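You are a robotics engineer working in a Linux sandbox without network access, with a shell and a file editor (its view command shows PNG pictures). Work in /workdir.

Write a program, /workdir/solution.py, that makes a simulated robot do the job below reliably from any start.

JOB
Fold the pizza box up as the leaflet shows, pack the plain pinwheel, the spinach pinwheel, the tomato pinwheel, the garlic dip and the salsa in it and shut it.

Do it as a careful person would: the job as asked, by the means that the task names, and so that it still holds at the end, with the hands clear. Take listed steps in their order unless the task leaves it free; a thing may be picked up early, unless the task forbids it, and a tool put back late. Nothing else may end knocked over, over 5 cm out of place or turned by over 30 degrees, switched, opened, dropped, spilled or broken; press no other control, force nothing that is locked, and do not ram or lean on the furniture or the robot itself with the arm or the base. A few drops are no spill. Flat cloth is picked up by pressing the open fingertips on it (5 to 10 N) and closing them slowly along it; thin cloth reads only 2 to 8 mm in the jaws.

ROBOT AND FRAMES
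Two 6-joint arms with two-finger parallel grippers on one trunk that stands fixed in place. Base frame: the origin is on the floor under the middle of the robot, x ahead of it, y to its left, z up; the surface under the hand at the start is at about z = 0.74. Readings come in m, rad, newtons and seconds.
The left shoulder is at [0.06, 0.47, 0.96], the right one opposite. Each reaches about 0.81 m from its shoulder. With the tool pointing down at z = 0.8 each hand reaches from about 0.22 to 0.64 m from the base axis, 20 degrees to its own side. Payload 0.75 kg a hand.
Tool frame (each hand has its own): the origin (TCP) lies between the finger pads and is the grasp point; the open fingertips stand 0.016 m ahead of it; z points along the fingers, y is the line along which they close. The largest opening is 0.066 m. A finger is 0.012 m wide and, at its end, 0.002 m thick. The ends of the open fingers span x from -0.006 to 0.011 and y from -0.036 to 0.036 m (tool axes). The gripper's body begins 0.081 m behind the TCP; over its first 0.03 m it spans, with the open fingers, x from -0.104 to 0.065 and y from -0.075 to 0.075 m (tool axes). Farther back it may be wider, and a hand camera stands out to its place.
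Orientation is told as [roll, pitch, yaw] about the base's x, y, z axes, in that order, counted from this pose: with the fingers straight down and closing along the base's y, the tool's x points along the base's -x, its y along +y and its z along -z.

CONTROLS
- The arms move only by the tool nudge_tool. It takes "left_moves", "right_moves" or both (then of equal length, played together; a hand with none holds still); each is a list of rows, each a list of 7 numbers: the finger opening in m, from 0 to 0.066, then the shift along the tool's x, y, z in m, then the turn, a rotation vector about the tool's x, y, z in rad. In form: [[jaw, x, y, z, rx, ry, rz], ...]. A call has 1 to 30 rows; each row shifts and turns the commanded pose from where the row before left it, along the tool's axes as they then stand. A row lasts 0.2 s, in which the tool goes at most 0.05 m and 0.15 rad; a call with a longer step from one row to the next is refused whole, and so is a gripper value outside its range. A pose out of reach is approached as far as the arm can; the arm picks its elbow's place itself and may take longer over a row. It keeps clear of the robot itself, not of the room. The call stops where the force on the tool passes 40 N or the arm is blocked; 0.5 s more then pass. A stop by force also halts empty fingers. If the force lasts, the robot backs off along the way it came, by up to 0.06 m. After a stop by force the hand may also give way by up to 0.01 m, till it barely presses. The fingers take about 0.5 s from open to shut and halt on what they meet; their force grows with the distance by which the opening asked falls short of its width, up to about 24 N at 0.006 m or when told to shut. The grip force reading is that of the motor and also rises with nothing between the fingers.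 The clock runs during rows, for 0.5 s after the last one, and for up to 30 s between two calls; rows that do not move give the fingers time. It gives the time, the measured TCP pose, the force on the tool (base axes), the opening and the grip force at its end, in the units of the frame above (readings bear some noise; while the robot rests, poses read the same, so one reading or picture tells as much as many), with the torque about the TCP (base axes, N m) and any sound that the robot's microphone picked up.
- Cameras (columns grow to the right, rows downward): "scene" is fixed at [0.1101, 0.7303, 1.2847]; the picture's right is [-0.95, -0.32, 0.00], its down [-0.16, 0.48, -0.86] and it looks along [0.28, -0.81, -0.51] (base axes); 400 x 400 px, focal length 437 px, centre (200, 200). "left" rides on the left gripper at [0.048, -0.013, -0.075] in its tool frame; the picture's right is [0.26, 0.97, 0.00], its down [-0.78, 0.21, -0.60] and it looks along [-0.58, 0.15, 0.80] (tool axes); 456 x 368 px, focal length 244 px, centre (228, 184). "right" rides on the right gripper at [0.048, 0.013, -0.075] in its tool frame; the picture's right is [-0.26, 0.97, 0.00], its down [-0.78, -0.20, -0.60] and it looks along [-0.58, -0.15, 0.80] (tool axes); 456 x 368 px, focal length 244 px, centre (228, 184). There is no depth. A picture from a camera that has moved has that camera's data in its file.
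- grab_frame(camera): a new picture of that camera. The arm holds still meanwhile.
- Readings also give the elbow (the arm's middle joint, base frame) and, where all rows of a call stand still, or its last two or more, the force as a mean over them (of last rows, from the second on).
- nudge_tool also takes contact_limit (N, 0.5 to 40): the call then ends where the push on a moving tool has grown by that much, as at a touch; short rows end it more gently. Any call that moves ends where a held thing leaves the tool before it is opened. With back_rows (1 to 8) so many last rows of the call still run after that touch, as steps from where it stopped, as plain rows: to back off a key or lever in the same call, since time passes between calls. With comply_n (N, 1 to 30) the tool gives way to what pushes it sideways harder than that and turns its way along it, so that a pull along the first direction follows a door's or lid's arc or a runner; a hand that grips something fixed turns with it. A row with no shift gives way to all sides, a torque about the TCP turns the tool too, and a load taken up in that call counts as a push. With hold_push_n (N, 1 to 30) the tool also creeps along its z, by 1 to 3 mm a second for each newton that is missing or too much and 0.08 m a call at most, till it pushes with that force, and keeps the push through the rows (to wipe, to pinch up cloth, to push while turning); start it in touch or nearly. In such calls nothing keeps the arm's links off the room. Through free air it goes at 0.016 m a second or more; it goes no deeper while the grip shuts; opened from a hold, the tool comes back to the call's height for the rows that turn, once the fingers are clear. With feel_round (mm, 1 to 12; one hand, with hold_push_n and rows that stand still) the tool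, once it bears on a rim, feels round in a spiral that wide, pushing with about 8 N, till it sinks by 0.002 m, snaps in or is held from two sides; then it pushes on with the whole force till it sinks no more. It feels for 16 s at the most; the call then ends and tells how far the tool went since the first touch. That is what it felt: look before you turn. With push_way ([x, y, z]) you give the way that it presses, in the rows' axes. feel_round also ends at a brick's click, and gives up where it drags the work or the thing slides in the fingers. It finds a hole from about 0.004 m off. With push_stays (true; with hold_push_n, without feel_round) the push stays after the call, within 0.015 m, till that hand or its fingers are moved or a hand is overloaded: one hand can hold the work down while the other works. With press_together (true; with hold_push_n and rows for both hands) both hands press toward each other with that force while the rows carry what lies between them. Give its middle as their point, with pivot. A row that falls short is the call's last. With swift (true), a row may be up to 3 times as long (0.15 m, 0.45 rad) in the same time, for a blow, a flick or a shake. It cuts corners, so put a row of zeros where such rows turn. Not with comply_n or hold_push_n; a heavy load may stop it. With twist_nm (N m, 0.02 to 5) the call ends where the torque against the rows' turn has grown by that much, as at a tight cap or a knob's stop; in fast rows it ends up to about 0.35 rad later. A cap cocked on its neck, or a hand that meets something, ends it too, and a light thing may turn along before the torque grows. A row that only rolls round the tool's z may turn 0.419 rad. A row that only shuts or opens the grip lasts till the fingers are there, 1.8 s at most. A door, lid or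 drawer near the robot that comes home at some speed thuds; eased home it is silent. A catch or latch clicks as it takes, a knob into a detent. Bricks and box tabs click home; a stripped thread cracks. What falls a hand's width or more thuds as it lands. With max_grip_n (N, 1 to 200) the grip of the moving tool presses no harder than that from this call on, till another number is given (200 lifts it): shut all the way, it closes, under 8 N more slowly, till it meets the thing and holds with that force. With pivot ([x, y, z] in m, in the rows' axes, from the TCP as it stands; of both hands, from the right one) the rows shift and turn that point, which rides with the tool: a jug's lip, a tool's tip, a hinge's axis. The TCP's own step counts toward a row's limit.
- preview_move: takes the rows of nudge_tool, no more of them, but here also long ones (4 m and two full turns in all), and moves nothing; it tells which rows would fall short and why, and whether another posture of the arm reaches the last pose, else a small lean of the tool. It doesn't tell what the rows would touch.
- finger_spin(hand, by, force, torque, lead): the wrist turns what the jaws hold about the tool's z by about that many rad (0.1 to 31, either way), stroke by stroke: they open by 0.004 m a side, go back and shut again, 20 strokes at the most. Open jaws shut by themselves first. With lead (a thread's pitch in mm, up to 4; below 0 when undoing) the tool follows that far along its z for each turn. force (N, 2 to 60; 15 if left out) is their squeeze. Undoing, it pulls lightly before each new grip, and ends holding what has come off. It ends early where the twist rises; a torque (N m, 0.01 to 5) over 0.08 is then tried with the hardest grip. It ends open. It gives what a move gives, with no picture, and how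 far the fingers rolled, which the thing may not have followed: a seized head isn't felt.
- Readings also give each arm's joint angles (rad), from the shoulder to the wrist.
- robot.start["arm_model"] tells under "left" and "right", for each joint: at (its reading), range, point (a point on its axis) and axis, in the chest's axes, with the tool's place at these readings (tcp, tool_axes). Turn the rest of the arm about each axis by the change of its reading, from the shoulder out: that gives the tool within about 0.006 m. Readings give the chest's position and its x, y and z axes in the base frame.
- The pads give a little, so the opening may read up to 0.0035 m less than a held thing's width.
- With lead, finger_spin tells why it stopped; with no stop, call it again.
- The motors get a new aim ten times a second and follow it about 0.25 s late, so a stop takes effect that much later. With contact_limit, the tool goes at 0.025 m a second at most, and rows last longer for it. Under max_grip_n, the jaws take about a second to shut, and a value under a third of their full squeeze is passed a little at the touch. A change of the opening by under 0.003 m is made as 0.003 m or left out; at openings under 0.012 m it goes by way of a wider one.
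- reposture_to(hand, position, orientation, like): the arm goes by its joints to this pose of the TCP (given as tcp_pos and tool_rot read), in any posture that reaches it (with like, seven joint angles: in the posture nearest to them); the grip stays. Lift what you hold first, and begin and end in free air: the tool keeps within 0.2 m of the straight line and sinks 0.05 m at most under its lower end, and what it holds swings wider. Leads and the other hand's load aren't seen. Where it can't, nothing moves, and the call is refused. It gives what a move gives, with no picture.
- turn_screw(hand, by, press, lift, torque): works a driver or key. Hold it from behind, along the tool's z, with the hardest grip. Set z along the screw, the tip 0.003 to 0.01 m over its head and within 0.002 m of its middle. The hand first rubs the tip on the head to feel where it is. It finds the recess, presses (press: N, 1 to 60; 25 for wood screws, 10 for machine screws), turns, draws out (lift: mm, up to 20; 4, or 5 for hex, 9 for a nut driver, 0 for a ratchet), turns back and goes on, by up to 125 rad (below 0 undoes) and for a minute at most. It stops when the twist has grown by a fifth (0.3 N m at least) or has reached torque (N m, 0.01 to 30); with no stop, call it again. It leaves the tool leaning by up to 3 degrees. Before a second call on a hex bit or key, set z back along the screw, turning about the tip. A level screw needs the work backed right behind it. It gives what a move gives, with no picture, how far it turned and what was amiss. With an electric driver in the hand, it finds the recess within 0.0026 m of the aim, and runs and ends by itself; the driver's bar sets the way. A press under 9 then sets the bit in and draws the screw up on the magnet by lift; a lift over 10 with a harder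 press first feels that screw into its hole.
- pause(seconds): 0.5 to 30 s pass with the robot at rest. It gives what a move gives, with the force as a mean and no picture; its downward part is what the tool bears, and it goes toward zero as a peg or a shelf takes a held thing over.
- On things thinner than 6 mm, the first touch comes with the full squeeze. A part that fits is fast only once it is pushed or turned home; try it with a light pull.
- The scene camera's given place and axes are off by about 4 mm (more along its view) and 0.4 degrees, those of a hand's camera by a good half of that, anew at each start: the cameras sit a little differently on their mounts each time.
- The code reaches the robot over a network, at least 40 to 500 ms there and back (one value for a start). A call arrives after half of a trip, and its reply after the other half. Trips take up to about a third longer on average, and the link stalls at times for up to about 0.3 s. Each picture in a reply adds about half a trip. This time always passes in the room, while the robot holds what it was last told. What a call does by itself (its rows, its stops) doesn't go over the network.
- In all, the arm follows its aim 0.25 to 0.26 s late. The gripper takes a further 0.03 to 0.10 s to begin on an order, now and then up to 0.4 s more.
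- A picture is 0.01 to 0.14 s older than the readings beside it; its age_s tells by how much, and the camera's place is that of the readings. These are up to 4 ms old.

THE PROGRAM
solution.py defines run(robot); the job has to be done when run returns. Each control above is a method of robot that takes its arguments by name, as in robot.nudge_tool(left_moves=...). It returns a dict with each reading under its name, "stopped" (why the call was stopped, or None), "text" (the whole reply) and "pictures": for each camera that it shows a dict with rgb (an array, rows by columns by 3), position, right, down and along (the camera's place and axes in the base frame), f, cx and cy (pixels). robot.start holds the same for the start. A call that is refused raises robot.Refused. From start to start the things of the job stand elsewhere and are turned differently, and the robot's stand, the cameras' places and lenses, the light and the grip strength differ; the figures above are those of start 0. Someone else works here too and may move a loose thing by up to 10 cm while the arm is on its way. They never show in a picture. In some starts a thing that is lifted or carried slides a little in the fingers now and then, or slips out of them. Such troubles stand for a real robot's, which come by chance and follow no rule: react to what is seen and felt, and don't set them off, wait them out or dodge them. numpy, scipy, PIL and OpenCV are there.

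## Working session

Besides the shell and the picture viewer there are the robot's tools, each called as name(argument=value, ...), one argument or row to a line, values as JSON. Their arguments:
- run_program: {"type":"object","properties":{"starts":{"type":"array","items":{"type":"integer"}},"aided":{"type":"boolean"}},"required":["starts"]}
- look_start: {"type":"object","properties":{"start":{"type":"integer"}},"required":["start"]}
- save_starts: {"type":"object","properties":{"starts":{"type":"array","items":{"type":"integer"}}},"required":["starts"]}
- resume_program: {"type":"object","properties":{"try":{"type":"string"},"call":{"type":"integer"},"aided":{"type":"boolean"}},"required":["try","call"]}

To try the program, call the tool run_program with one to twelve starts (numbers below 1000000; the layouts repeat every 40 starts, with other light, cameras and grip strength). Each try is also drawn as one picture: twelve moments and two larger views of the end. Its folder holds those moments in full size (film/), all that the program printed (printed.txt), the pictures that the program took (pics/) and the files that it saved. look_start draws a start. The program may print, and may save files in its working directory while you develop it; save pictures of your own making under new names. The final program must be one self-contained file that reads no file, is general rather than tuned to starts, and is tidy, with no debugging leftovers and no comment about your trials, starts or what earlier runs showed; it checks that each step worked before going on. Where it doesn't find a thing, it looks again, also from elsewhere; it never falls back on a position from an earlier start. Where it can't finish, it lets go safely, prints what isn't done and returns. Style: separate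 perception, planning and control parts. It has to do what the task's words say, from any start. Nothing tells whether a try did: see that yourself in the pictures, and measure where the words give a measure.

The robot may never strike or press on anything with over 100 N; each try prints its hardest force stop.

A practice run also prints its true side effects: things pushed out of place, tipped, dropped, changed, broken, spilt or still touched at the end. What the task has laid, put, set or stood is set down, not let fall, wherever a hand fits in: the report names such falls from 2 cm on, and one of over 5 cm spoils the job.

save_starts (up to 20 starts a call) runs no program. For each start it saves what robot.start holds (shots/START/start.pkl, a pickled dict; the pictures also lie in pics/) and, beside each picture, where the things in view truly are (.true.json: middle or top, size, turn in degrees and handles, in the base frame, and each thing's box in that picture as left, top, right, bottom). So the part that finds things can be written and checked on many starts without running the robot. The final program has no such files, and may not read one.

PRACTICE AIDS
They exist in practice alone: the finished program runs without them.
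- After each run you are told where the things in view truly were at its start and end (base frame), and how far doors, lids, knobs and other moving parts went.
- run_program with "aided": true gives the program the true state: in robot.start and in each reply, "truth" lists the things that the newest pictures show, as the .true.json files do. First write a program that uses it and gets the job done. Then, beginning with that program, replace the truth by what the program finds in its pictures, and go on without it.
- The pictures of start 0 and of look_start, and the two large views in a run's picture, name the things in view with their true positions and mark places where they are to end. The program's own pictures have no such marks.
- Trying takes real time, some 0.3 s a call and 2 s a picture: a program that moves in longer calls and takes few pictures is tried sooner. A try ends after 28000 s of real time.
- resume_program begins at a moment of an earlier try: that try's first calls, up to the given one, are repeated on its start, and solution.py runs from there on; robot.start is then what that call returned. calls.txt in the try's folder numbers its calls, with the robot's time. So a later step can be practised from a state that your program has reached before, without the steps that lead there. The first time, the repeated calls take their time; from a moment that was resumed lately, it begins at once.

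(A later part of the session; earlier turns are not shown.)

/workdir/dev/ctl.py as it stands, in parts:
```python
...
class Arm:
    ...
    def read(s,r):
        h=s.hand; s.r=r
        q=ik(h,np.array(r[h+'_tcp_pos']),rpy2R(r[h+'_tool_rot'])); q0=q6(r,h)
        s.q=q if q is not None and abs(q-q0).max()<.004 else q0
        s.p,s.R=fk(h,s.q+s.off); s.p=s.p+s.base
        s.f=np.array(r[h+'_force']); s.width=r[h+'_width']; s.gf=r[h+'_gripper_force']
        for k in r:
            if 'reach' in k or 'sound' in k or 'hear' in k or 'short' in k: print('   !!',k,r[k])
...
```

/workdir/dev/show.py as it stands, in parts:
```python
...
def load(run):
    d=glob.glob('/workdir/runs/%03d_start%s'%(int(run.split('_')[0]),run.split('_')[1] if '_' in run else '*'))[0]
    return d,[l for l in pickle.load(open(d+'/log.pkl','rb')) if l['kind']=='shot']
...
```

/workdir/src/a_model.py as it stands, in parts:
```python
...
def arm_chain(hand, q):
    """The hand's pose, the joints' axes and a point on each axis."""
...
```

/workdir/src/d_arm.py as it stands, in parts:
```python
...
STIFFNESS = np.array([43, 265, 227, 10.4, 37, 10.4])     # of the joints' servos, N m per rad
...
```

run_program(
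  starts=[4,9,13],
  aided=true,
)

```text
start 4: the program ran to its end; ended at 2560 s after 927 calls; force stops 0; side effects: none; picture: runs/047_start4/film.png
truly, at the start (base frame, m): pizza box middle [0.362, -0.012, 0.741], turned -179.0 degrees; plain pinwheel middle [0.312, 0.239, 0.754], turned 93.0 degrees; pizza box inside top [0.362, -0.014, 0.743], turned -179.0 degrees; spinach pinwheel middle [0.397, 0.243, 0.754], turned 163.0 degrees; tomato pinwheel middle [0.482, 0.247, 0.754], turned -127.0 degrees; garlic dip middle [0.348, 0.323, 0.754], turned -87.0 degrees; salsa middle [0.438, 0.327, 0.754], turned -87.0 degrees; pizza box front wall middle [0.36, 0.114, 0.741], turned to -0.0 degrees (shut 90.0, open 0.0); pizza box right side middle [0.241, -0.015, 0.741], turned to 0.0 degrees (shut 90.0, open 0.0); pizza box wall top middle [0.36, 0.142, 0.741], turned to -0.0 degrees (shut 90.0, open 0.0); pizza box left side middle [0.484, -0.01, 0.741], turned to 0.0 degrees (shut 90.0, open 0.0); pizza box back wall middle [0.365, -0.139, 0.741], turned to -0.0 degrees (shut 90.0, open 0.0); pizza box inner wall middle [0.359, 0.169, 0.741], turned to 0.0 degrees (shut 90.0, open 0.0); pizza box left front ear middle [0.481, 0.117, 0.741], turned to -0.0 degrees (shut 90.0, open 0.0); pizza box left back ear middle [0.485, -0.136, 0.741], turned to 0.0 degrees (shut 90.0, open 0.0); small orange t-shirt middle [0.422, 0.568, 0.772], its own corners (two of the hem, then the upper outer ends) [[0.501, 0.573, 0.741], [0.429, 0.565, 0.741], [0.373, 0.667, 0.741], [0.477, 0.491, 0.741]], the middle of its top edge [0.338, 0.591, 0.745], 20% lying open
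truly, at the end (base frame, m): pizza box middle [0.402, -0.167, 0.742], turned 168.0 degrees; plain pinwheel middle [0.312, 0.239, 0.754], turned 93.0 degrees; pizza box inside top [0.402, -0.169, 0.743], turned 168.0 degrees; spinach pinwheel middle [0.397, 0.243, 0.754], turned 163.0 degrees; tomato pinwheel middle [0.482, 0.247, 0.754], turned -127.0 degrees; garlic dip middle [0.348, 0.323, 0.754], turned -87.0 degrees; salsa middle [0.438, 0.327, 0.754], turned -87.0 degrees; pizza box back wall middle [0.376, -0.291, 0.742], turned to 0.0 degrees (shut 90.0, open 0.0); pizza box left back ear middle [0.494, -0.306, 0.764], turned to -45.3 degrees (shut 90.0, open 0.0); pizza box left side middle [0.499, -0.187, 0.766], turned to 84.3 degrees (shut 90.0, open 0.0); pizza box right back ear middle [0.264, -0.258, 0.765], turned to -44.9 degrees (shut 90.0, open 0.0); pizza box right side middle [0.307, -0.147, 0.766], turned to 88.5 degrees (shut 90.0, open 0.0); pizza box lid middle [0.352, -0.409, 0.742], turned to -0.0 degrees (shut 90.0, open 0.0); pizza box left lid wing middle [0.46, -0.435, 0.742], turned to 1.1 degrees (shut 90.0, open 0.0); pizza box right lid wing middle [0.242, -0.39, 0.742], turned to 1.2 degrees (shut 90.0, open 0.0); pizza box front wall middle [0.428, -0.043, 0.742], turned to 0.2 degrees (shut 90.0, open 0.0)
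truly, parts that move: pizza box front wall turns from 90 (shut) to 0 (open) degrees: -0 at the start, -0 to 1.4 on the way, 0.2 at the end; pizza box right side turns from 90 (shut) to 0 (open) degrees: 0 at the start, -0.2 to 162.4 on the way, 88.5 at the end; pizza box wall top turns from 90 (shut) to 0 (open) degrees: -0 at the start, -0 to 0.4 on the way, 0.1 at the end; pizza box left side turns from 90 (shut) to 0 (open) degrees: 0 at the start, 0 to 162.5 on the way, 84.3 at the end; pizza box back wall turns from 90 (shut) to 0 (open) degrees: -0 at the start, -2.5 to 0.5 on the way, 0 at the end; pizza box inner wall turns from 90 (shut) to 0 (open) degrees: 0 at the start, 0 to 0.6 on the way, 0.5 at the end; pizza box left front ear turns from 90 (shut) to 0 (open) degrees: -0 at the start, -78.9 to 1.1 on the way, -45.3 at the end; pizza box left back ear turns from 90 (shut) to 0 (open) degrees: 0 at the start, -78.9 to 47.1 on the way, -45.3 at the end
he held thing left the tool; the commanded pose is now the measured one
862   #284 r diff m242 s2.7 z0 err -3 1 0.4d FS=85+14~5 FFE=-45+46~0 FBE=-45+129~15 NS=88+18~1 NFE=-42+42~0 NBE=-45+111~14
863   #285 r diff* m242 s2.6 z0 err -3 1 0.4d FS=85+14~5 FFE=-45+46~0 FBE=-45+129~15 NS=88+18~1 NFE=-42+42~0 NBE=-45+111~14
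865   #286 r diff* m368 s1.8 z6 err -0 -1 -0.6d FFE=-45+46~0 FBE=-45+129~15 NS=88+18~1 NFE=-42+42~0 NBE=-45+111~14
869   #288 r diff m288 s1.7 z0 err -3 1 -0.0d FFE=-45+46~0 FBE=-45+129~15 NS=88+18~1 NFE=-42+42~0 NBE=-45+111~14
870   #289 r diff* m287 s1.7 z0 err -2 3 -0.4d FFE=-45+46~0 FBE=-45+129~15 NS=88+18~1 NFE=-42+42~0 NBE=-45+111~14
876   #292 r diff m398 s4.7 z2 err -2 0 -0.1d FFE=-45+46~0 FBE=-45+129~15 NS=88+18~1 NFE=-42+42~0 NBE=-45+111~14
877   #293 r diff* m428 s4.7 z1 err -2 0 0.2d FFE=-45+46~0 FBE=-45+129~15 NS=88+18~1 NFE=-42+42~0 NBE=-45+112~14
879   #294 r diff* m554 s2.0 z1 err 0 4 0.1d FFE=-45+46~0 FBE=-45+129~15 NS=88+18~1 NFE=-42+42~0 NBE=-45+111~14
881 == flattening[(far side, 33, 0, 1, 0, 84), 166]  spare 14 t=2426 [397 -160 -11.6d] FS=85 FFE=-45 FBE=-45 FWi=1 NS=88 NFE=-42 NBE=-45 NWi=1
887   pre-bear r w5.3 g9 (61 3 14.8) (58 3 10.5) [398 -162 -12.0d] FS=158 FFE=-63 FBE=-63 FWi=1 NS=88 NFE=-42 NBE=-45 NWi=1
888   bear +4N lack 0.7 r w6.7 g10 (60 2 12.7) (56 3 7.4) [398 -162 -12.0d] FS=162 FFE=-76 FBE=-77 FWi=1 NS=88 NFE=-42 NBE=-45 NWi=1
897   #299 r diff m323 s3.8 z0 err -3 3 0.1d FFE=-45+46~0 FBE=-45+131~2 NS=88+18~1 NFE=-42+42~0 NBE=-45+112~14
898   #300 r diff* m323 s3.9 z0 err -3 3 -0.1d FFE=-45+46~0 FBE=-45+132~2 NS=88+18~1 NFE=-42+42~0 NBE=-45+112~14
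902 == flattening[(far side, 33, 0, 1, 0, 84), 166]  spare 14 t=2485 [399 -163 -11.5d] FS=85 FFE=-45 FBE=-45 FWi=1 NS=88 NFE=-42 NBE=-45 NWi=1
908   pre-bear r w5.5 g9 (64 4 14.0) (61 4 9.5) [398 -167 -12.0d] FS=158 FFE=-62 FBE=-62 FWi=1 NS=88 NFE=-42 NBE=-45 NWi=1
909   bear +3N lack 0.2 r w6.9 g10 (64 4 12.2) (59 4 6.7) [398 -167 -12.0d] FS=162 FFE=-75 FBE=-76 FWi=1 NS=88 NFE=-42 NBE=-45 NWi=1
917   #305 r diff m344 s2.3 z1 err -2 2 -0.2d FFE=-75+76~0 FBE=-45+132~4 NS=88+18~1 NFE=-42+42~0 NBE=-45+112~14
918   #306 r diff* m323 s2.3 z0 err -3 1 -0.1d FFE=-75+76~0 FBE=-45+132~4 NS=88+18~1 NFE=-42+42~0 NBE=-45+112~14
922   #308 r diff m368 s2.4 z1 err -2 1 -0.1d FFE=-45+46~0 FBE=-45+132~4 NS=88+18~1 NFE=-42+42~0 NBE=-45+112~14
923   #309 r diff* m368 s2.5 z0 err 2 2 -1.0d FFE=-45+46~0 FBE=-45+132~4 NS=88+18~1 NFE=-42+42~0 NBE=-45+112~14
TROUBLE fold the far side up

start 9: the program ran to its end; ended at 1576 s after 674 calls; force stops 0; side effects: none; picture: runs/047_start9/film.png
truly, at the start (base frame, m): pizza box middle [0.393, -0.234, 0.741], turned 164.0 degrees; plain pinwheel middle [0.582, 0.172, 0.754], turned -85.0 degrees; pizza box inside top [0.393, -0.235, 0.743], turned 164.0 degrees; spinach pinwheel middle [0.497, 0.165, 0.754], turned -15.0 degrees; tomato pinwheel middle [0.413, 0.157, 0.754], turned 55.0 degrees; garlic dip middle [0.549, 0.087, 0.754], turned 95.0 degrees; salsa middle [0.46, 0.079, 0.754], turned 95.0 degrees; black serving tray middle [0.501, 0.124, 0.746], turned 95.0 degrees; pizza box right front ear middle [0.311, -0.079, 0.741], turned to -0.0 degrees (shut 90.0, open 0.0); pizza box inner wall middle [0.442, -0.059, 0.741], turned to 0.0 degrees (shut 90.0, open 0.0); pizza box right side middle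 [0.277, -0.201, 0.741], turned to 0.0 degrees (shut 90.0, open 0.0); pizza box wall top middle [0.435, -0.085, 0.741], turned to -0.0 degrees (shut 90.0, open 0.0); pizza box front wall middle [0.427, -0.112, 0.741], turned to -0.0 degrees (shut 90.0, open 0.0); small orange t-shirt middle [0.472, 0.368, 0.772], its own corners (two of the hem, then the upper outer ends) [[0.551, 0.373, 0.741], [0.479, 0.365, 0.741], [0.423, 0.467, 0.741], [0.527, 0.291, 0.741]], the middle of its top edge [0.388, 0.391, 0.745], 20% lying open; pizza box right back ear middle [0.243, -0.323, 0.741], turned to 0.0 degrees (shut 90.0, open 0.0); pizza box back wall middle [0.36, -0.355, 0.741], turned to -0.0 degrees (shut 90.0, open 0.0)
truly, at the end (base frame, m): pizza box middle [0.414, -0.252, 0.741], turned 161.0 degrees; plain pinwheel middle [0.582, 0.172, 0.754], turned -85.0 degrees; pizza box inside top [0.413, -0.253, 0.743], turned 161.0 degrees; spinach pinwheel middle [0.497, 0.165, 0.754], turned -15.0 degrees; tomato pinwheel middle [0.413, 0.157, 0.754], turned 55.0 degrees; garlic dip middle [0.549, 0.087, 0.754], turned 95.0 degrees; salsa middle [0.46, 0.079, 0.754], turned 95.0 degrees; pizza box back wall middle [0.372, -0.371, 0.742], turned to 0.0 degrees (shut 90.0, open 0.0); pizza box right back ear middle [0.258, -0.331, 0.742], turned to 0.7 degrees (shut 90.0, open 0.0); pizza box lid middle [0.333, -0.486, 0.741], turned to -0.0 degrees (shut 90.0, open 0.0); pizza box left back ear middle [0.487, -0.401, 0.764], turned to -45.3 degrees (shut 90.0, open 0.0); pizza box right side middle [0.299, -0.212, 0.742], turned to 1.0 degrees (shut 90.0, open 0.0); pizza box right lid wing middle [0.227, -0.453, 0.742], turned to 0.2 degrees (shut 90.0, open 0.0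); pizza box left side middle [0.507, -0.284, 0.766], turned to 85.1 degrees (shut 90.0, open 0.0); pizza box left lid wing middle [0.437, -0.525, 0.742], turned to 0.2 degrees (shut 90.0, open 0.0); pizza box lid flap middle [0.295, -0.596, 0.742], turned to 0.0 degrees (shut 90.0, open 0.0)
truly, parts that move: pizza box right front ear turns from 90 (shut) to 0 (open) degrees: -0 at the start, -0 to 1.3 on the way, 0.8 at the end; pizza box inner wall turns from 90 (shut) to 0 (open) degrees: 0 at the start, 0 to 0.3 on the way, 0.2 at the end; pizza box right side turns from 90 (shut) to 0 (open) degrees: 0 at the start, 0 to 1.4 on the way, 1 at the end; pizza box wall top turns from 90 (shut) to 0 (open) degrees: -0 at the start, -0 to 0.4 on the way, 0.3 at the end; pizza box front wall turns from 90 (shut) to 0 (open) degrees: -0 at the start, -0 to 1 on the way, 0.1 at the end; pizza box right back ear turns from 90 (shut) to 0 (open) degrees: 0 at the start, 0 to 1.3 on the way, 0.7 at the end; pizza box back wall turns from 90 (shut) to 0 (open) degrees: -0 at the start, -1.9 to 0.1 on the way, 0 at the end; pizza box left front ear turns from 90 (shut) to 0 (open) degrees: -0 at the start, -78.9 to 0.3 on the way, -45.2 at the end
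6
585   #204 r diff* m344 s3.3 z0 err 4 2 0.2d FFE=-45+46~0 FBE=-45+139~6
589   #206 r diff m215 s1.7 z3 err 5 2 0.1d FFE=-45+46~0 FBE=-45+139~6
590   #207 r diff* m223 s1.7 z0 err 7 2 -0.6d FFE=-45+46~0 FBE=-45+141~6
592 == flattening[(far side, 33, 0, 1, 0, 84), 166]  spare 14 t=1377 [409 -245 -19.2d] FS=84 FFE=-45 FBE=-45 NS=1
598   pre-bear r w5.3 g9 (67 5 15.6) (64 5 11.3) [412 -247 -19.4d] FS=160 FFE=-66 FBE=-66 NS=1
600   bear +7N lack 0.7 r w11.8 g9 (67 5 14.6) (60 5 5.3) [412 -247 -19.4d] FS=161 FFE=-79 FBE=-79 NS=1
   STOP 602 stopped in row 4 (right hand): the held thing left the tool; the commanded pose is now the measured one
608   #210 r diff m302 s3.6 z8 err 2 1 0.6d FFE=-45+46~0 FBE=-45+119~14
609   #211 r diff* m310 s3.2 z3 err 0 -34 2.6d FS=84+10~5 FFE=-45+46~0 FBE=-45+151~14
613   #213 r diff m464 s2.1 z3 err 5 2 0.1d FFE=-45+46~0 FBE=-45+137~3
614   #214 r diff* m468 s2.1 z1 err 5 3 -0.1d FFE=-45+46~0 FBE=-45+137~3
616   #215 r diff* m436 s1.7 z0 err 4 2 0.2d FFE=-45+46~0 FBE=-45+137~3
620   #217 r diff m285 s3.6 z0 err 5 2 0.2d FFE=-45+46~0 FBE=-45+137~3
621   #218 r diff* m286 s3.6 z0 err 4 2 -0.0d FFE=-45+46~0 FBE=-45+137~3
625   #220 r diff m505 s1.8 z1 err 4 2 0.2d FFE=-45+46~0 FBE=-45+137~3
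626   #221 r diff* m509 s1.8 z1 err 4 2 -0.1d FFE=-45+46~0 FBE=-45+137~3
628 == flattening[(far side, 33, 0, 1, 0, 84), 166]  spare 14 t=1459 [410 -248 -19.1d] FS=84 FFE=-45 FBE=-45 NS=1
634   pre-bear r w4.5 g8 (68 5 16.7) (66 5 13.1) [411 -248 -19.7d] FS=157 FFE=-57 FBE=-57 NS=1
635   bear +7N lack 0.8 r w9.5 g10 (68 5 13.8) (62 6 6.4) [411 -248 -19.7d] FS=162 FFE=-76 FBE=-76 NS=1
   STOP 637 stopped in row 4 (right hand): the held thing left the tool; the commanded pose is now the measured one
642   #224 r diff m339 s4.4 z10 err 5 1 0.1d FFE=-45+46~0 FBE=-45+137~14
643   #225 r diff* m224 s3.9 z2 err 3 -32 0.7d FS=84+9~5 FFE=-45+46~0 FBE=-45+144~14
649 == flattening[(far side, 33, 0, 1, 0, 84), 166]  spare 14 t=1511 [411 -250 -18.8d] FS=84 FFE=-45 FBE=-45 NS=1
655   pre-bear r w5.3 g10 (67 5 15.7) (64 5 11.4) [413 -250 -19.3d] FS=159 FFE=-64 FBE=-65 NS=1
657   bear +8N lack 0.8 r w11.2 g8 (67 5 14.5) (60 5 5.6) [413 -250 -19.3d] FS=161 FFE=-79 FBE=-79 NS=1
   STOP 659 stopped in row 4 (right hand): the held thing left the tool; the commanded pose is now the measured one
668   #232 r diff m293 s3.5 z0 err 5 2 -0.1d FFE=-45+46~0 FBE=-45+139~2
669   #233 r diff* m294 s3.4 z0 err 5 3 -0.3d FFE=-45+46~0 FBE=-45+139~2
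TROUBLE fold the far side up

start 13: the program ran to its end; ended at 1672 s after 615 calls; force stops 0; side effects: none; picture: runs/047_start13/film.png
truly, at the start (base frame, m): pizza box middle [0.446, -0.238, 0.741], turned -150.0 degrees; plain pinwheel middle [0.308, 0.061, 0.754], turned 82.0 degrees; pizza box inside top [0.447, -0.24, 0.743], turned -150.0 degrees; spinach pinwheel middle [0.392, 0.049, 0.754], turned 152.0 degrees; tomato pinwheel middle [0.476, 0.037, 0.754], turned -138.0 degrees; garlic dip middle [0.359, 0.137, 0.754], turned -98.0 degrees; salsa middle [0.448, 0.124, 0.754], turned -98.0 degrees; pizza box right side middle [0.341, -0.298, 0.741], turned to 0.0 degrees (shut 90.0, open 0.0); pizza box right front ear middle [0.278, -0.188, 0.741], turned to -0.0 degrees (shut 90.0, open 0.0); pizza box front wall middle [0.384, -0.129, 0.741], turned to -0.0 degrees (shut 90.0, open 0.0); pizza box wall top middle [0.37, -0.104, 0.741], turned to -0.0 degrees (shut 90.0, open 0.0); pizza box inner wall middle [0.356, -0.081, 0.741], turned to 0.0 degrees (shut 90.0, open 0.0); black serving tray middle [0.398, 0.09, 0.746], turned -98.0 degrees; pizza box right back ear middle [0.404, -0.407, 0.741], turned to 0.0 degrees (shut 90.0, open 0.0); pizza box back wall middle [0.509, -0.348, 0.741], turned to -0.0 degrees (shut 90.0, open 0.0); pizza box left side middle [0.551, -0.178, 0.741], turned to 0.0 degrees (shut 90.0, open 0.0)
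truly, at the end (base frame, m): pizza box middle [0.342, -0.229, 0.742], turned 177.0 degrees; plain pinwheel middle [0.309, 0.062, 0.754], turned 82.0 degrees; pizza box inside top [0.342, -0.231, 0.743], turned 177.0 degrees; spinach pinwheel middle [0.393, 0.05, 0.754], turned 152.0 degrees; tomato pinwheel middle [0.468, 0.067, 0.754], turned -138.0 degrees; garlic dip middle [0.359, 0.138, 0.754], turned -97.0 degrees; salsa middle [0.448, 0.125, 0.754], turned -98.0 degrees; pizza box right side middle [0.244, -0.223, 0.766], turned to 85.1 degrees (shut 90.0, open 0.0); pizza box right front ear middle [0.23, -0.104, 0.764], turned to -45.3 degrees (shut 90.0, open 0.0); pizza box right back ear middle [0.218, -0.34, 0.764], turned to -45.3 degrees (shut 90.0, open 0.0); pizza box front wall middle [0.349, -0.103, 0.742], turned to 0.1 degrees (shut 90.0, open 0.0); pizza box wall top middle [0.351, -0.075, 0.742], turned to 0.1 degrees (shut 90.0, open 0.0); pizza box back wall middle [0.335, -0.355, 0.742], turned to -0.2 degrees (shut 90.0, open 0.0); pizza box inner wall middle [0.352, -0.048, 0.742], turned to -0.1 degrees (shut 90.0, open 0.0); pizza box left side middle [0.463, -0.236, 0.742], turned to 0.5 degrees (shut 90.0, open 0.0); pizza box left front ear middle [0.47, -0.108, 0.742], turned to 0.2 degrees (shut 90.0, open 0.0)
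truly, parts that move: pizza box right side turns from 90 (shut) to 0 (open) degrees: 0 at the start, -0.4 to 162.2 on the way, 85.1 at the end; pizza box right front ear turns from 90 (shut) to 0 (open) degrees: -0 at the start, -78.9 to 0.2 on the way, -45.3 at the end; pizza box front wall turns from 90 (shut) to 0 (open) degrees: -0 at the start, -0 to 1.8 on the way, 0.1 at the end; pizza box wall top turns from 90 (shut) to 0 (open) degrees: -0 at the start, -0 to 0.3 on the way, 0.1 at the end; pizza box inner wall turns from 90 (shut) to 0 (open) degrees: 0 at the start, -0.1 to 0 on the way, -0.1 at the end; pizza box right back ear turns from 90 (shut) to 0 (open) degrees: 0 at the start, -78.9 to 46.7 on the way, -45.3 at the end; pizza box back wall turns from 90 (shut) to 0 (open) degrees: -0 at the start, -9.9 to 0.3 on the way, -0.2 at the end; pizza box left side turns from 90 (shut) to 0 (open) degrees: 0 at the start, 0 to 1.4 on the way, 0.5 at the end
ose is now the measured one
527   #169 r diff m281 s5.1 z1 err 0 2 0.2d NFE=-45+45~0 NBE=-45+122~5
528   #170 r diff* m87 s3.9 z2 err -66 0 -7.2d NFE=-45+45~0 NBE=-45+125~5
532   #172 r diff m534 s3.3 z2 err 0 3 0.3d NFE=-45+45~0 NBE=-45+127~5
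533   #173 r diff* m534 s3.3 z1 err 0 3 0.2d NFE=-45+45~0 NBE=-45+127~5
535 == flattening[(near side, 33, 55, 1, 0, 84), 166]  spare 11 t=1440 [348 -226 -1.7d] NS=84 NFE=-45 NBE=-45 NWi=1
541   pre-bear r w5.6 g9 (-64 -52 13.0) (-61 -52 8.6) [348 -225 -1.6d] NS=160 NFE=-68 NBE=-68 NWi=1
542   bear +2N lack 0.7 r w6.0 g11 (-64 -52 12.4) (-61 -52 7.6) [348 -225 -1.6d] NS=162 NFE=-76 NBE=-76 NWi=1
   STOP 544 stopped in row 4 (right hand): the held thing left the tool; the commanded pose is now the measured one
550   #176 r diff m359 s1.9 z8 err -0 4 1.0d NFE=-45+45~0 NBE=-45+125~15
551   #177 r diff* m354 s1.9 z8 err -0 3 1.1d NFE=-45+45~0 NBE=-45+128~15
558 == flattening[(near side, 33, 55, 1, 0, 84), 166]  spare 11 t=1514 [346 -227 -2.2d] NS=85 NFE=-45 NBE=-45 NWi=1
565   pre-bear r w8.0 g10 (-66 -52 14.3) (-61 -52 7.8) [348 -227 -2.5d] NS=158 NFE=-59 NBE=-60 NWi=1
566   bear +2N lack -0.7 r w10.2 g9 (-65 -52 12.7) (-59 -52 4.6) [348 -227 -2.5d] NS=161 NFE=-78 NBE=-78 NWi=1
   STOP 568 stopped in row 4 (right hand): the held thing left the tool; the commanded pose is now the measured one
576   #183 r diff m524 s2.3 z6 err -1 2 0.8d NFE=-45+45~0 NBE=-45+150~13
577   #184 r diff* m583 s2.2 z5 err -2 1 1.2d NFE=-45+45~0 NBE=-45+143~13
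583 == flattening[(near side, 33, 55, 1, 0, 84), 166]  spare 11 t=1586 [345 -227 -2.7d] NS=84 NFE=-45 NBE=-45 NWi=1
589   pre-bear r w6.6 g10 (-64 -51 13.3) (-60 -51 8.0) [346 -227 -2.9d] NS=160 NFE=-69 NBE=-69 NWi=1
590   bear +2N lack 0.2 r w7.0 g10 (-64 -51 12.3) (-60 -51 6.7) [346 -227 -2.9d] NS=162 NFE=-76 NBE=-76 NWi=1
   STOP 592 stopped in row 4 (right hand): the held thing left the tool; the commanded pose is now the measured one
598   #189 r diff m410 s2.5 z10 err 1 3 0.6d NFE=-45+45~0 NBE=-45+141~14
599   #190 r diff* m410 s2.5 z10 err 1 3 0.6d NFE=-45+45~0 NBE=-45+141~14
601   #191 r diff* m366 s1.8 z2 err -0 3 0.3d NS=85+7~5 NFE=-45+45~0 NBE=-45+141~14
605   #193 r diff m367 s1.5 z5 err -5 5 1.9d NS=85+4~5 NFE=-45+45~0 NBE=-45+145~14
606   #194 r diff* m369 s1.7 z5 err -3 4 1.6d NFE=-45+45~0 NBE=-45+139~14
612   #197 r diff m510 s2.3 z2 err 0 3 0.4d NFE=-45+45~0 NBE=-45+154~8
613   #198 r diff* m510 s2.3 z2 err 0 3 0.4d NFE=-45+45~0 NBE=-45+154~8
TROUBLE fold the near side up
```

```bash
cd /workdir && for s in 4 9 13; do echo "--- $s"; grep -v '#' runs/047_start$s/printed.txt | cut -c1-190 | head -32; done; grep '#' runs/047_start4/printed.txt | head -5 | cut -c1-160; ls -la --time-style=full-iso runs/047_start*/printed.txt
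```

```text
--- 4
44 DONE s r w65.9 g0 (-79 -533 319.5) (-79 -467 319.3) [362 -12 0.8d] 
checkpoint s 45 t=101
45 == drag[(0, -90, 1.3), 0, -90]  spare 14 t=101 [362 -12 0.8d] 
53 == edge_lift[near back ear, 1, 0]  spare 14 t=126 [386 -167 1.0d] 
63 == handling[(near back ear, 40, -4, 1, -3, 47), bend]  spare 14 t=149 [390 -162 -0.9d] NBE=15
73 == edge_lift[near side, 1, 0]  spare 14 t=178 [399 -155 -3.4d] NS=18 NBE=21
82 == squeeze_up[near side, 1, 0]  spare 14 t=200 [412 -155 -3.4d] NS=30 NBE=21
94 == flattening[(near side, 33, 55, 1, 0, 84), 154]  spare 14 t=231 [413 -154 -3.8d] FS=1 FWi=1 NS=57 NBE=20
100   pre-bear r w5.7 g10 (-68 -56 25.0) (-64 -56 20.5) [415 -152 -3.2d] FS=1 FWi=1 NS=144 NFE=-15 NBE=-16
101   bear +8N lack 1.2 r w13.2 g11 (-66 -56 22.0) (-58 -56 12.0) [415 -152 -3.2d] FS=1 FWi=1 NS=149 NFE=-27 NBE=-28
   STOP 103 stopped in row 4 (right hand): the held thing left the tool; the commanded pose is now the measured one
121 == flattening[(near side, 33, 55, 1, 0, 84), np.float64(162.82920185071703)]  spare 14 t=308 [413 -151 -3.7d] FS=1 FWi=1 NS=85 NFE=-27 NBE=-43
128   pre-bear r w5.0 g9 (-67 -54 16.7) (-64 -54 12.7) [410 -150 -3.4d] FS=1 FWi=1 NS=155 NFE=-52 NBE=-52
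129   bear +5N lack -1.1 r w7.8 g9 (-66 -54 13.0) (-61 -54 6.9) [410 -151 -3.4d] FS=1 FWi=1 NS=162 NFE=-75 NBE=-75
   STOP 131 stopped in row 4 (right hand): the held thing left the tool; the commanded pose is now the measured one
137 == flattening[(near side, 33, 55, 1, 0, 84), 166]  spare 14 t=359 [412 -151 -4.2d] FS=1 FWi=1 NS=86 NFE=-75 NBE=-45
144   pre-bear r w5.7 g10 (-68 -54 13.3) (-64 -54 8.8) [411 -152 -3.7d] FS=1 FWi=1 NS=160 NFE=-68 NBE=-68
145   bear +2N lack 0.2 r w7.1 g10 (-67 -54 12.3) (-63 -54 6.7) [411 -152 -3.7d] FS=1 FWi=1 NS=162 NFE=-76 NBE=-76
   STOP 147 stopped in row 4 (right hand): the held thing left the tool; the commanded pose is now the measured one
155 == flattening[(near side, 33, 55, 1, 0, 84), 166]  spare 14 t=409 [411 -151 -4.0d] FS=1 FWi=1 NS=84 NFE=-76 NBE=-45
161   pre-bear r w5.7 g10 (-71 -56 14.7) (-68 -56 10.1) [411 -151 -3.9d] FS=1 FWi=1 NS=156 NFE=-55 NBE=-56
162   bear +4N lack -1.2 r w9.7 g11 (-70 -56 11.9) (-64 -56 4.3) [411 -151 -3.9d] FS=1 FWi=1 NS=162 NFE=-75 NBE=-76
   STOP 164 stopped in row 4 (right hand): the held thing left the tool; the commanded pose is now the measured one
185 == flattening[(near side, 33, 55, 1, 0, 84), 166]  spare 14 t=498 [408 -150 -4.2d] FS=1 FWi=1 NS=84 NFE=-45 NBE=-45
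191   pre-bear r w5.5 g10 (-68 -53 15.5) (-64 -53 11.1) [405 -150 -3.9d] FS=1 FWi=1 NS=157 NFE=-58 NBE=-58
192   bear +5N lack -0.9 r w11.8 g8 (-67 -53 12.9) (-59 -53 3.8) [406 -151 -3.8d] FS=1 FWi=1 NS=161 NFE=-79 NBE=-79
   STOP 194 stopped in row 4 (right hand): the held thing left the tool; the commanded pose is now the measured one
213 == flattening[(near side, 33, 55, 1, 0, 84), 166]  spare 14 t=575 [407 -151 -4.1d] FS=1 FFE=1 FWi=1 NS=84 NFE=-45 NBE=-45
219   pre-bear r w5.7 g11 (-72 -56 13.2) (-68 -56 8.7) [410 -151 -4.2d] FS=1 FFE=1 FWi=1 NS=158 NFE=-63 NBE=-63
220   bear +2N lack -0.2 r w6.9 g10 (-71 -56 11.8) (-67 -56 6.3) [410 -151 -4.2d] FS=1 FFE=1 FWi=1 NS=162 NFE=-74 NBE=-74
   STOP 222 stopped in row 4 (right hand): the held thing left the tool; the commanded pose is now the measured one
242 == flattening[(near side, 33, 0, 1, 0, 84), 166]  spare 14 t=664 [405 -152 -4.5d] FS=1 FFE=1 FWi=1 NS=85 NFE=-45 NBE=-45
--- 9
52 DONE s r w66.0 g0 (-14 -337 319.9) (-32 -273 319.8) [393 -234 -15.7d] 
checkpoint s 53 t=101
53 == edge_lift[far back ear, 1, 0]  spare 14 t=101 [393 -234 -15.7d] 
66 == handling[(far back ear, 40, 4, 1, 12, 47), bend]  spare 14 t=133 [399 -225 -16.9d] FBE=18
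76 == edge_lift[far side, 1, 0]  spare 14 t=158 [400 -221 -16.7d] FS=21 FBE=25 NBE=1
85 == squeeze_up[far side, 1, 0]  spare 14 t=178 [393 -218 -16.9d] FS=28 FBE=25 NBE=1
   STOP 89 stopped in row 11 (right hand): the held thing left the tool; the commanded pose is now the measured one
96 == flattening[(far side, 33, 0, 1, 0, 84), 154]  spare 14 t=202 [391 -220 -16.9d] FS=58 FBE=24 NS=1
102   pre-bear r w3.5 g10 (71 3 22.9) [394 -216 -17.5d] FS=143 FFE=-11 FBE=-12 NS=1 NFE=1
103   bear +8N lack 0.9 r w14.3 g10 (71 3 22.3) (62 4 11.0) [392 -216 -17.7d] FS=148 FFE=-24 FBE=-25 NS=1 NFE=1
   STOP 105 stopped in row 4 (right hand): the held thing left the tool; the commanded pose is now the measured one
122 == flattening[(far side, 33, 0, 1, 0, 84), 166]  spare 14 t=264 [391 -218 -17.0d] FS=85 FFE=-41 FBE=-41 NS=1 NFE=1
128   pre-bear r w4.5 g8 (70 5 16.7) (68 5 13.1) [393 -219 -17.5d] FS=155 FFE=-52 FBE=-52 NS=1 NFE=1
129   bear +7N lack 0.4 r w9.5 g10 (69 5 13.5) (63 5 6.0) [393 -219 -17.5d] FS=162 FFE=-73 FBE=-73 NS=1 NFE=1
   STOP 131 stopped in row 4 (right hand): the held thing left the tool; the commanded pose is now the measured one
154 == flattening[(far side, 33, 0, 1, 0, 84), 166]  spare 14 t=338 [393 -221 -16.5d] FS=85 FFE=-45 FBE=-45 NS=1 NFE=1
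160   pre-bear r w5.5 g9 (70 2 14.8) (66 3 10.4) [393 -220 -17.3d] FS=159 FFE=-65 FBE=-65 NS=1 NFE=1
162   bear +6N lack 0.2 r w9.5 g10 (69 2 13.3) (63 3 5.8) [393 -220 -17.3d] FS=162 FFE=-78 FBE=-78 NS=1 NFE=1
   STOP 164 stopped in row 4 (right hand): the held thing left the tool; the commanded pose is now the measured one
182 == flattening[(far side, 33, 0, 1, 0, 84), 166]  spare 14 t=406 [393 -223 -16.8d] FS=84 FFE=-45 FBE=-45 NS=1 NFE=1
188   pre-bear r w5.3 g10 (68 5 15.3) (65 5 11.0) [395 -223 -17.1d] FS=159 FFE=-64 FBE=-65 NS=1 NFE=1
191   bear +8N lack 0.5 r w11.2 g8 (68 5 14.2) (61 5 5.4) [395 -223 -17.1d] FS=161 FFE=-79 FBE=-79 NS=1 NFE=1
   STOP 193 stopped in row 4 (right hand): the held thing left the tool; the commanded pose is now the measured one
216 == flattening[(far side, 33, 0, 1, 0, 84), 166]  spare 14 t=479 [393 -225 -16.5d] FS=84 FFE=-45 FBE=-45 NS=1 NFE=1
222   pre-bear r w5.7 g10 (69 5 14.8) (66 5 10.2) [393 -225 -17.1d] FS=160 FFE=-66 FBE=-67 NS=1 NFE=1
224   bear +6N lack 0.2 r w9.5 g10 (69 5 13.2) (63 6 5.7) [393 -225 -17.1d] FS=162 FFE=-78 FBE=-78 NS=1 NFE=1
   STOP 226 stopped in row 4 (right hand): the held thing left the tool; the commanded pose is now the measured one
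246 == flattening[(far side, 33, 0, 1, 0, 84), 166]  spare 14 t=549 [394 -226 -16.5d] FS=84 FFE=-45 FBE=-45 NS=1 NFE=1
252   pre-bear r w5.3 g9 (68 2 15.5) (64 2 11.2) [397 -225 -17.7d] FS=159 FFE=-66 FBE=-66 NS=1 NFE=1
254   bear +8N lack 0.9 r w11.2 g10 (68 2 14.6) (61 3 5.8) [397 -225 -17.7d] FS=161 FFE=-79 FBE=-79 NS=1 NFE=1
   STOP 256 stopped in row 4 (right hand): the held thing left the tool; the commanded pose is now the measured one
277 == flattening[(far side, 33, 0, 1, 0, 84), 166]  spare 14 t=622 [395 -227 -17.1d] FS=84 FFE=-45 FBE=-45 NS=1 NFE=1
--- 13
49 DONE s r w66.0 g0 (-292 -192 319.8) (-260 -135 319.5) [446 -238 29.9d] 
checkpoint s 50 t=120
50 == edge_lift[near back ear, 1, 0]  spare 14 t=120 [446 -238 29.9d] 
63 == handling[(near back ear, 40, -4, 1, -12, 47), bend]  spare 14 t=154 [448 -234 27.0d] NBE=15
73 == edge_lift[near side, 1, 0]  spare 14 t=183 [450 -229 24.5d] NS=19 NBE=25
86 == handling[(near back ear, 40, -4, 1, -12, 47), slide]  spare 14 t=213 [461 -225 24.4d] NS=31 NBE=25
94 == squeeze_up[near side, 1, 0]  spare 14 t=228 [391 -234 1.2d] NS=31 NBE=25
103 == flattening[(near side, 33, 0, 1, 0, 84), 154]  spare 14 t=252 [388 -233 1.1d] FS=1 FWi=1 NS=58 NBE=24
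109   pre-bear r w6.4 g6 (-83 -3 15.2) (-79 -3 10.1) [401 -231 0.7d] FS=1 FWi=1 NS=138 NFE=-3 NBE=-3
109   bear +0N lack -3.1 r w6.4 g6 (-83 -3 15.2) (-79 -3 10.1) [401 -231 0.7d] FS=1 FWi=1 NS=138 NFE=-3 NBE=-3
   STOP 111 stopped in row 3 (right hand): the held thing left the tool; the commanded pose is now the measured one
117 == flattening[(near side, 33, 0, 1, 0, 84), 166]  spare 14 t=297 [384 -227 1.0d] FS=1 FWi=1 NS=81 NFE=-3 NBE=-2
124   pre-bear r w9.0 g13 (-68 3 21.4) (-63 3 14.2) [384 -226 1.3d] FS=1 FFE=1 FWi=1 NS=145 NFE=-17 NBE=-18
125   bear +8N lack 3.2 r w19.2 g16 (-68 3 20.0) (-56 3 5.0) [384 -226 1.3d] FS=1 FFE=1 FWi=1 NS=148 NFE=-24 NBE=-24
   STOP 127 stopped in row 16 (right hand): the held thing left the tool; the commanded pose is now the measured one
150 == flattening[(near side, 33, 0, 1, 0, 84), 166]  spare 14 t=383 [381 -228 1.1d] FWi=1 NS=84 NFE=-44 NBE=-44 NWi=1
156   pre-bear r w6.8 g9 (-65 2 13.6) (-61 2 8.2) [381 -226 1.1d] FWi=1 NS=160 NFE=-66 NBE=-66 NWi=1
157   bear +2N lack 0.6 r w7.0 g11 (-65 2 12.6) (-60 3 7.1) [381 -226 1.1d] FWi=1 NS=162 NFE=-75 NBE=-75 NWi=1
   STOP 159 stopped in row 4 (right hand): the held thing left the tool; the commanded pose is now the measured one
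182 == flattening[(near side, 33, 0, 1, 0, 84), 166]  spare 14 t=469 [379 -228 1.1d] FWi=1 NS=85 NFE=-45 NBE=-45 NWi=1
188   pre-bear r w6.6 g9 (-63 7 14.3) (-59 7 9.0) [378 -229 1.2d] FWi=1 NS=160 NFE=-67 NBE=-68 NWi=1
189   bear +3N lack 0.4 r w8.2 g10 (-63 7 12.9) (-58 7 6.5) [378 -229 1.3d] FWi=1 NS=162 NFE=-77 NBE=-78 NWi=1
   STOP 191 stopped in row 4 (right hand): the held thing left the tool; the commanded pose is now the measured one
206 == flattening[(near side, 33, 0, 1, 0, 84), 166]  spare 14 t=532 [376 -229 0.6d] FWi=1 NS=85 NFE=-45 NBE=-45 NWi=1
212   pre-bear r w6.2 g9 (-67 3 12.6) (-63 3 7.7) [380 -228 0.4d] FWi=1 NS=160 NFE=-68 NBE=-68 NWi=1
213   bear +1N lack -0.2 r w6.8 g10 (-67 3 11.8) (-63 3 6.4) [380 -228 0.4d] FWi=1 NS=162 NFE=-75 NBE=-75 NWi=1
   STOP 215 stopped in row 4 (right hand): the held thing left the tool; the commanded pose is now the measured one
236 == flattening[(near side, 33, 0, 1, 0, 84), 166]  spare 14 t=615 [374 -228 0.4d] FWi=1 NS=84 NFE=-45 NBE=-45 NWi=1
242   pre-bear r w5.6 g10 (-64 4 13.5) (-61 4 9.0) [374 -228 0.9d] FWi=1 NS=160 NFE=-69 NBE=-69 NWi=1
243   bear +3N lack -0.6 r w9.6 g10 (-64 3 12.5) (-58 4 4.9) [374 -228 0.9d] FWi=1 NS=162 NFE=-77 NBE=-77 NWi=1
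   STOP 245 stopped in row 4 (right hand): the held thing left the tool; the commanded pose is now the measured one
263 == flattening[(near side, 33, 0, 1, 0, 84), 166]  spare 14 t=688 [372 -229 0.4d] FWi=1 NS=85 NFE=-45 NBE=-45 NWi=1
13   #4 r uncl m0 s0.0 z0 err 4 -5 -0.8d 
15   #5 r uncl m0 s0.0 z0 err 4 -5 -0.8d 
36   #15 l uncl m0 s0.0 z0 err -4 1 0.2d 
108   #32 r diff m324 s2.4 z4 err -5 3 0.5d NFE=-27+27~0 NBE=-43+61~14
109   #33 r diff* m286 s3.2 z2 err -6 -1 1.2d NFE=-27+27~0 NBE=-43+64~14
-rw-r--r-- 1 agent agent 15074 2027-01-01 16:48:24.365945228 +0000 runs/047_start13/printed.txt
-rw-r--r-- 1 agent agent 29046 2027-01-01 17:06:26.005984761 +0000 runs/047_start4/printed.txt
-rw-r--r-- 1 agent agent 17777 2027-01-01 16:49:55.989948577 +0000 runs/047_start9/printed.txt
```

```bash
cd /workdir
python3 - <<'EOF'
exec(open('/workdir/dev/lib.py').read())
L=pickle.load(open('runs/046_start4/log.pkl','rb'))
for l in L:
    if l['kind']=='move' and l['hand']=='left' and 237<=l['n']<=247:
        T,ax,pt=arm_chain('left',l['q']); J=np.r_[np.cross(ax,T[:3,3]-pt).T,ax.T]
        tau=STIFFNESS*(l['aim']-l['q']); w=np.linalg.lstsq(J[:3].T/np.sqrt(STIFFNESS)[:,None],tau/np.sqrt(STIFFNESS),rcond=None)[0]
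        C=J[:3]@np.diag(1/STIFFNESS)@J[:3].T*1e3
        print(l['n'],'err',l['err'],'ff',l['push'][0],'K*err',w,'read',l['f'],'C',np.diag(C),'Cyz %.1f Cxy %.1f'%(C[1,2],C[0,1]),'dq',(l['aim']-l['q'])*1e3)
EOF
```

```text
238 err [-3.8  1.2  0.7] ff [0. 0. 0.] K*err [ 4.8 -7.6 -6.3] read [-1.9, 5.9, 3.6] C [5.9 2.8 1.7] Cyz -1.0 Cxy 2.8 dq [ -6.    8.7 -13.1  -9.9   4.4   1.6]
239 err [-7.  -3.6  2.5] ff [ 0.  -2.   0.3] K*err [ 2.4 -2.8 -3.3] read [-2.8, 7.2, 4.0] C [7.1 2.4 1.9] Cyz -0.9 Cxy 3.0 dq [-12.6   7.   -9.  -38.4   3.7  22.5]
240 err [-4.3 -1.4  2. ] ff [ 0.  -1.5 -1.3] K*err [ 2.2 -3.3 -3.2] read [-4.4, 10.8, 4.9] C [7.7 2.7 2.4] Cyz -1.1 Cxy 3.0 dq [ -5.2   6.3  -6.5 -22.    1.4  11.2]
241 err [-4.5 -2.8  5. ] ff [ 0.  -0.9 -2.3] K*err [ 2.8 -4.4 -5.3] read [-4.1, 8.9, 6.3] C [7.8 2.9 2.5] Cyz -1.3 Cxy 3.1 dq [-8.9 11.3 -7.1  0.   6.7 -9.1]
243 err [-4.4 -2.3  9.2] ff [-0.   0.3 -1.8] K*err [ 4.6 -8.  -9.8] read [-7.0, 13.7, 12.2] C [8.3 3.3 2.3] Cyz -1.3 Cxy 3.4 dq [ -6.4  21.2 -10.4  -8.8   0.5  -0. ]
244 err [-4.3 -6.5 19.3] ff [0. 0. 0.] K*err [  4.9  -7.9 -14.4] read [-8.6, 17.5, 16.3] C [9.5 3.5 2.2] Cyz -1.0 Cxy 3.8 dq [-11.1  34.6  -5.1   1.2  -3.   -5.9]
245 err [-3.9 -9.9 25.7] ff [0. 0. 0.] K*err [  4.4  -5.8 -16.4] read [-7.4, 15.2, 19.0] C [10.3  3.6  2.1] Cyz -0.8 Cxy 4.1 dq [-12.7  40.3   4.2   1.2  -7.6  -6.3]
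246 err [-2.8 -8.7 25.3] ff [0. 0. 0.] K*err [  4.2  -5.3 -16.1] read [0.9, -5.0, 11.7] C [10.4  3.6  2.1] Cyz -0.6 Cxy 4.1 dq [-11.8  43.5  -3.5   6.7  -4.   -8.1]
247 err [-2.8 -8.1 25.3] ff [0. 0. 0.] K*err [  4.3  -5.6 -16.3] read [0.1, -1.4, 12.0] C [10.4  3.6  2.1] Cyz -0.6 Cxy 4.1 dq [-11.   44.7  -5.3   4.8  -4.5  -5.9]
```

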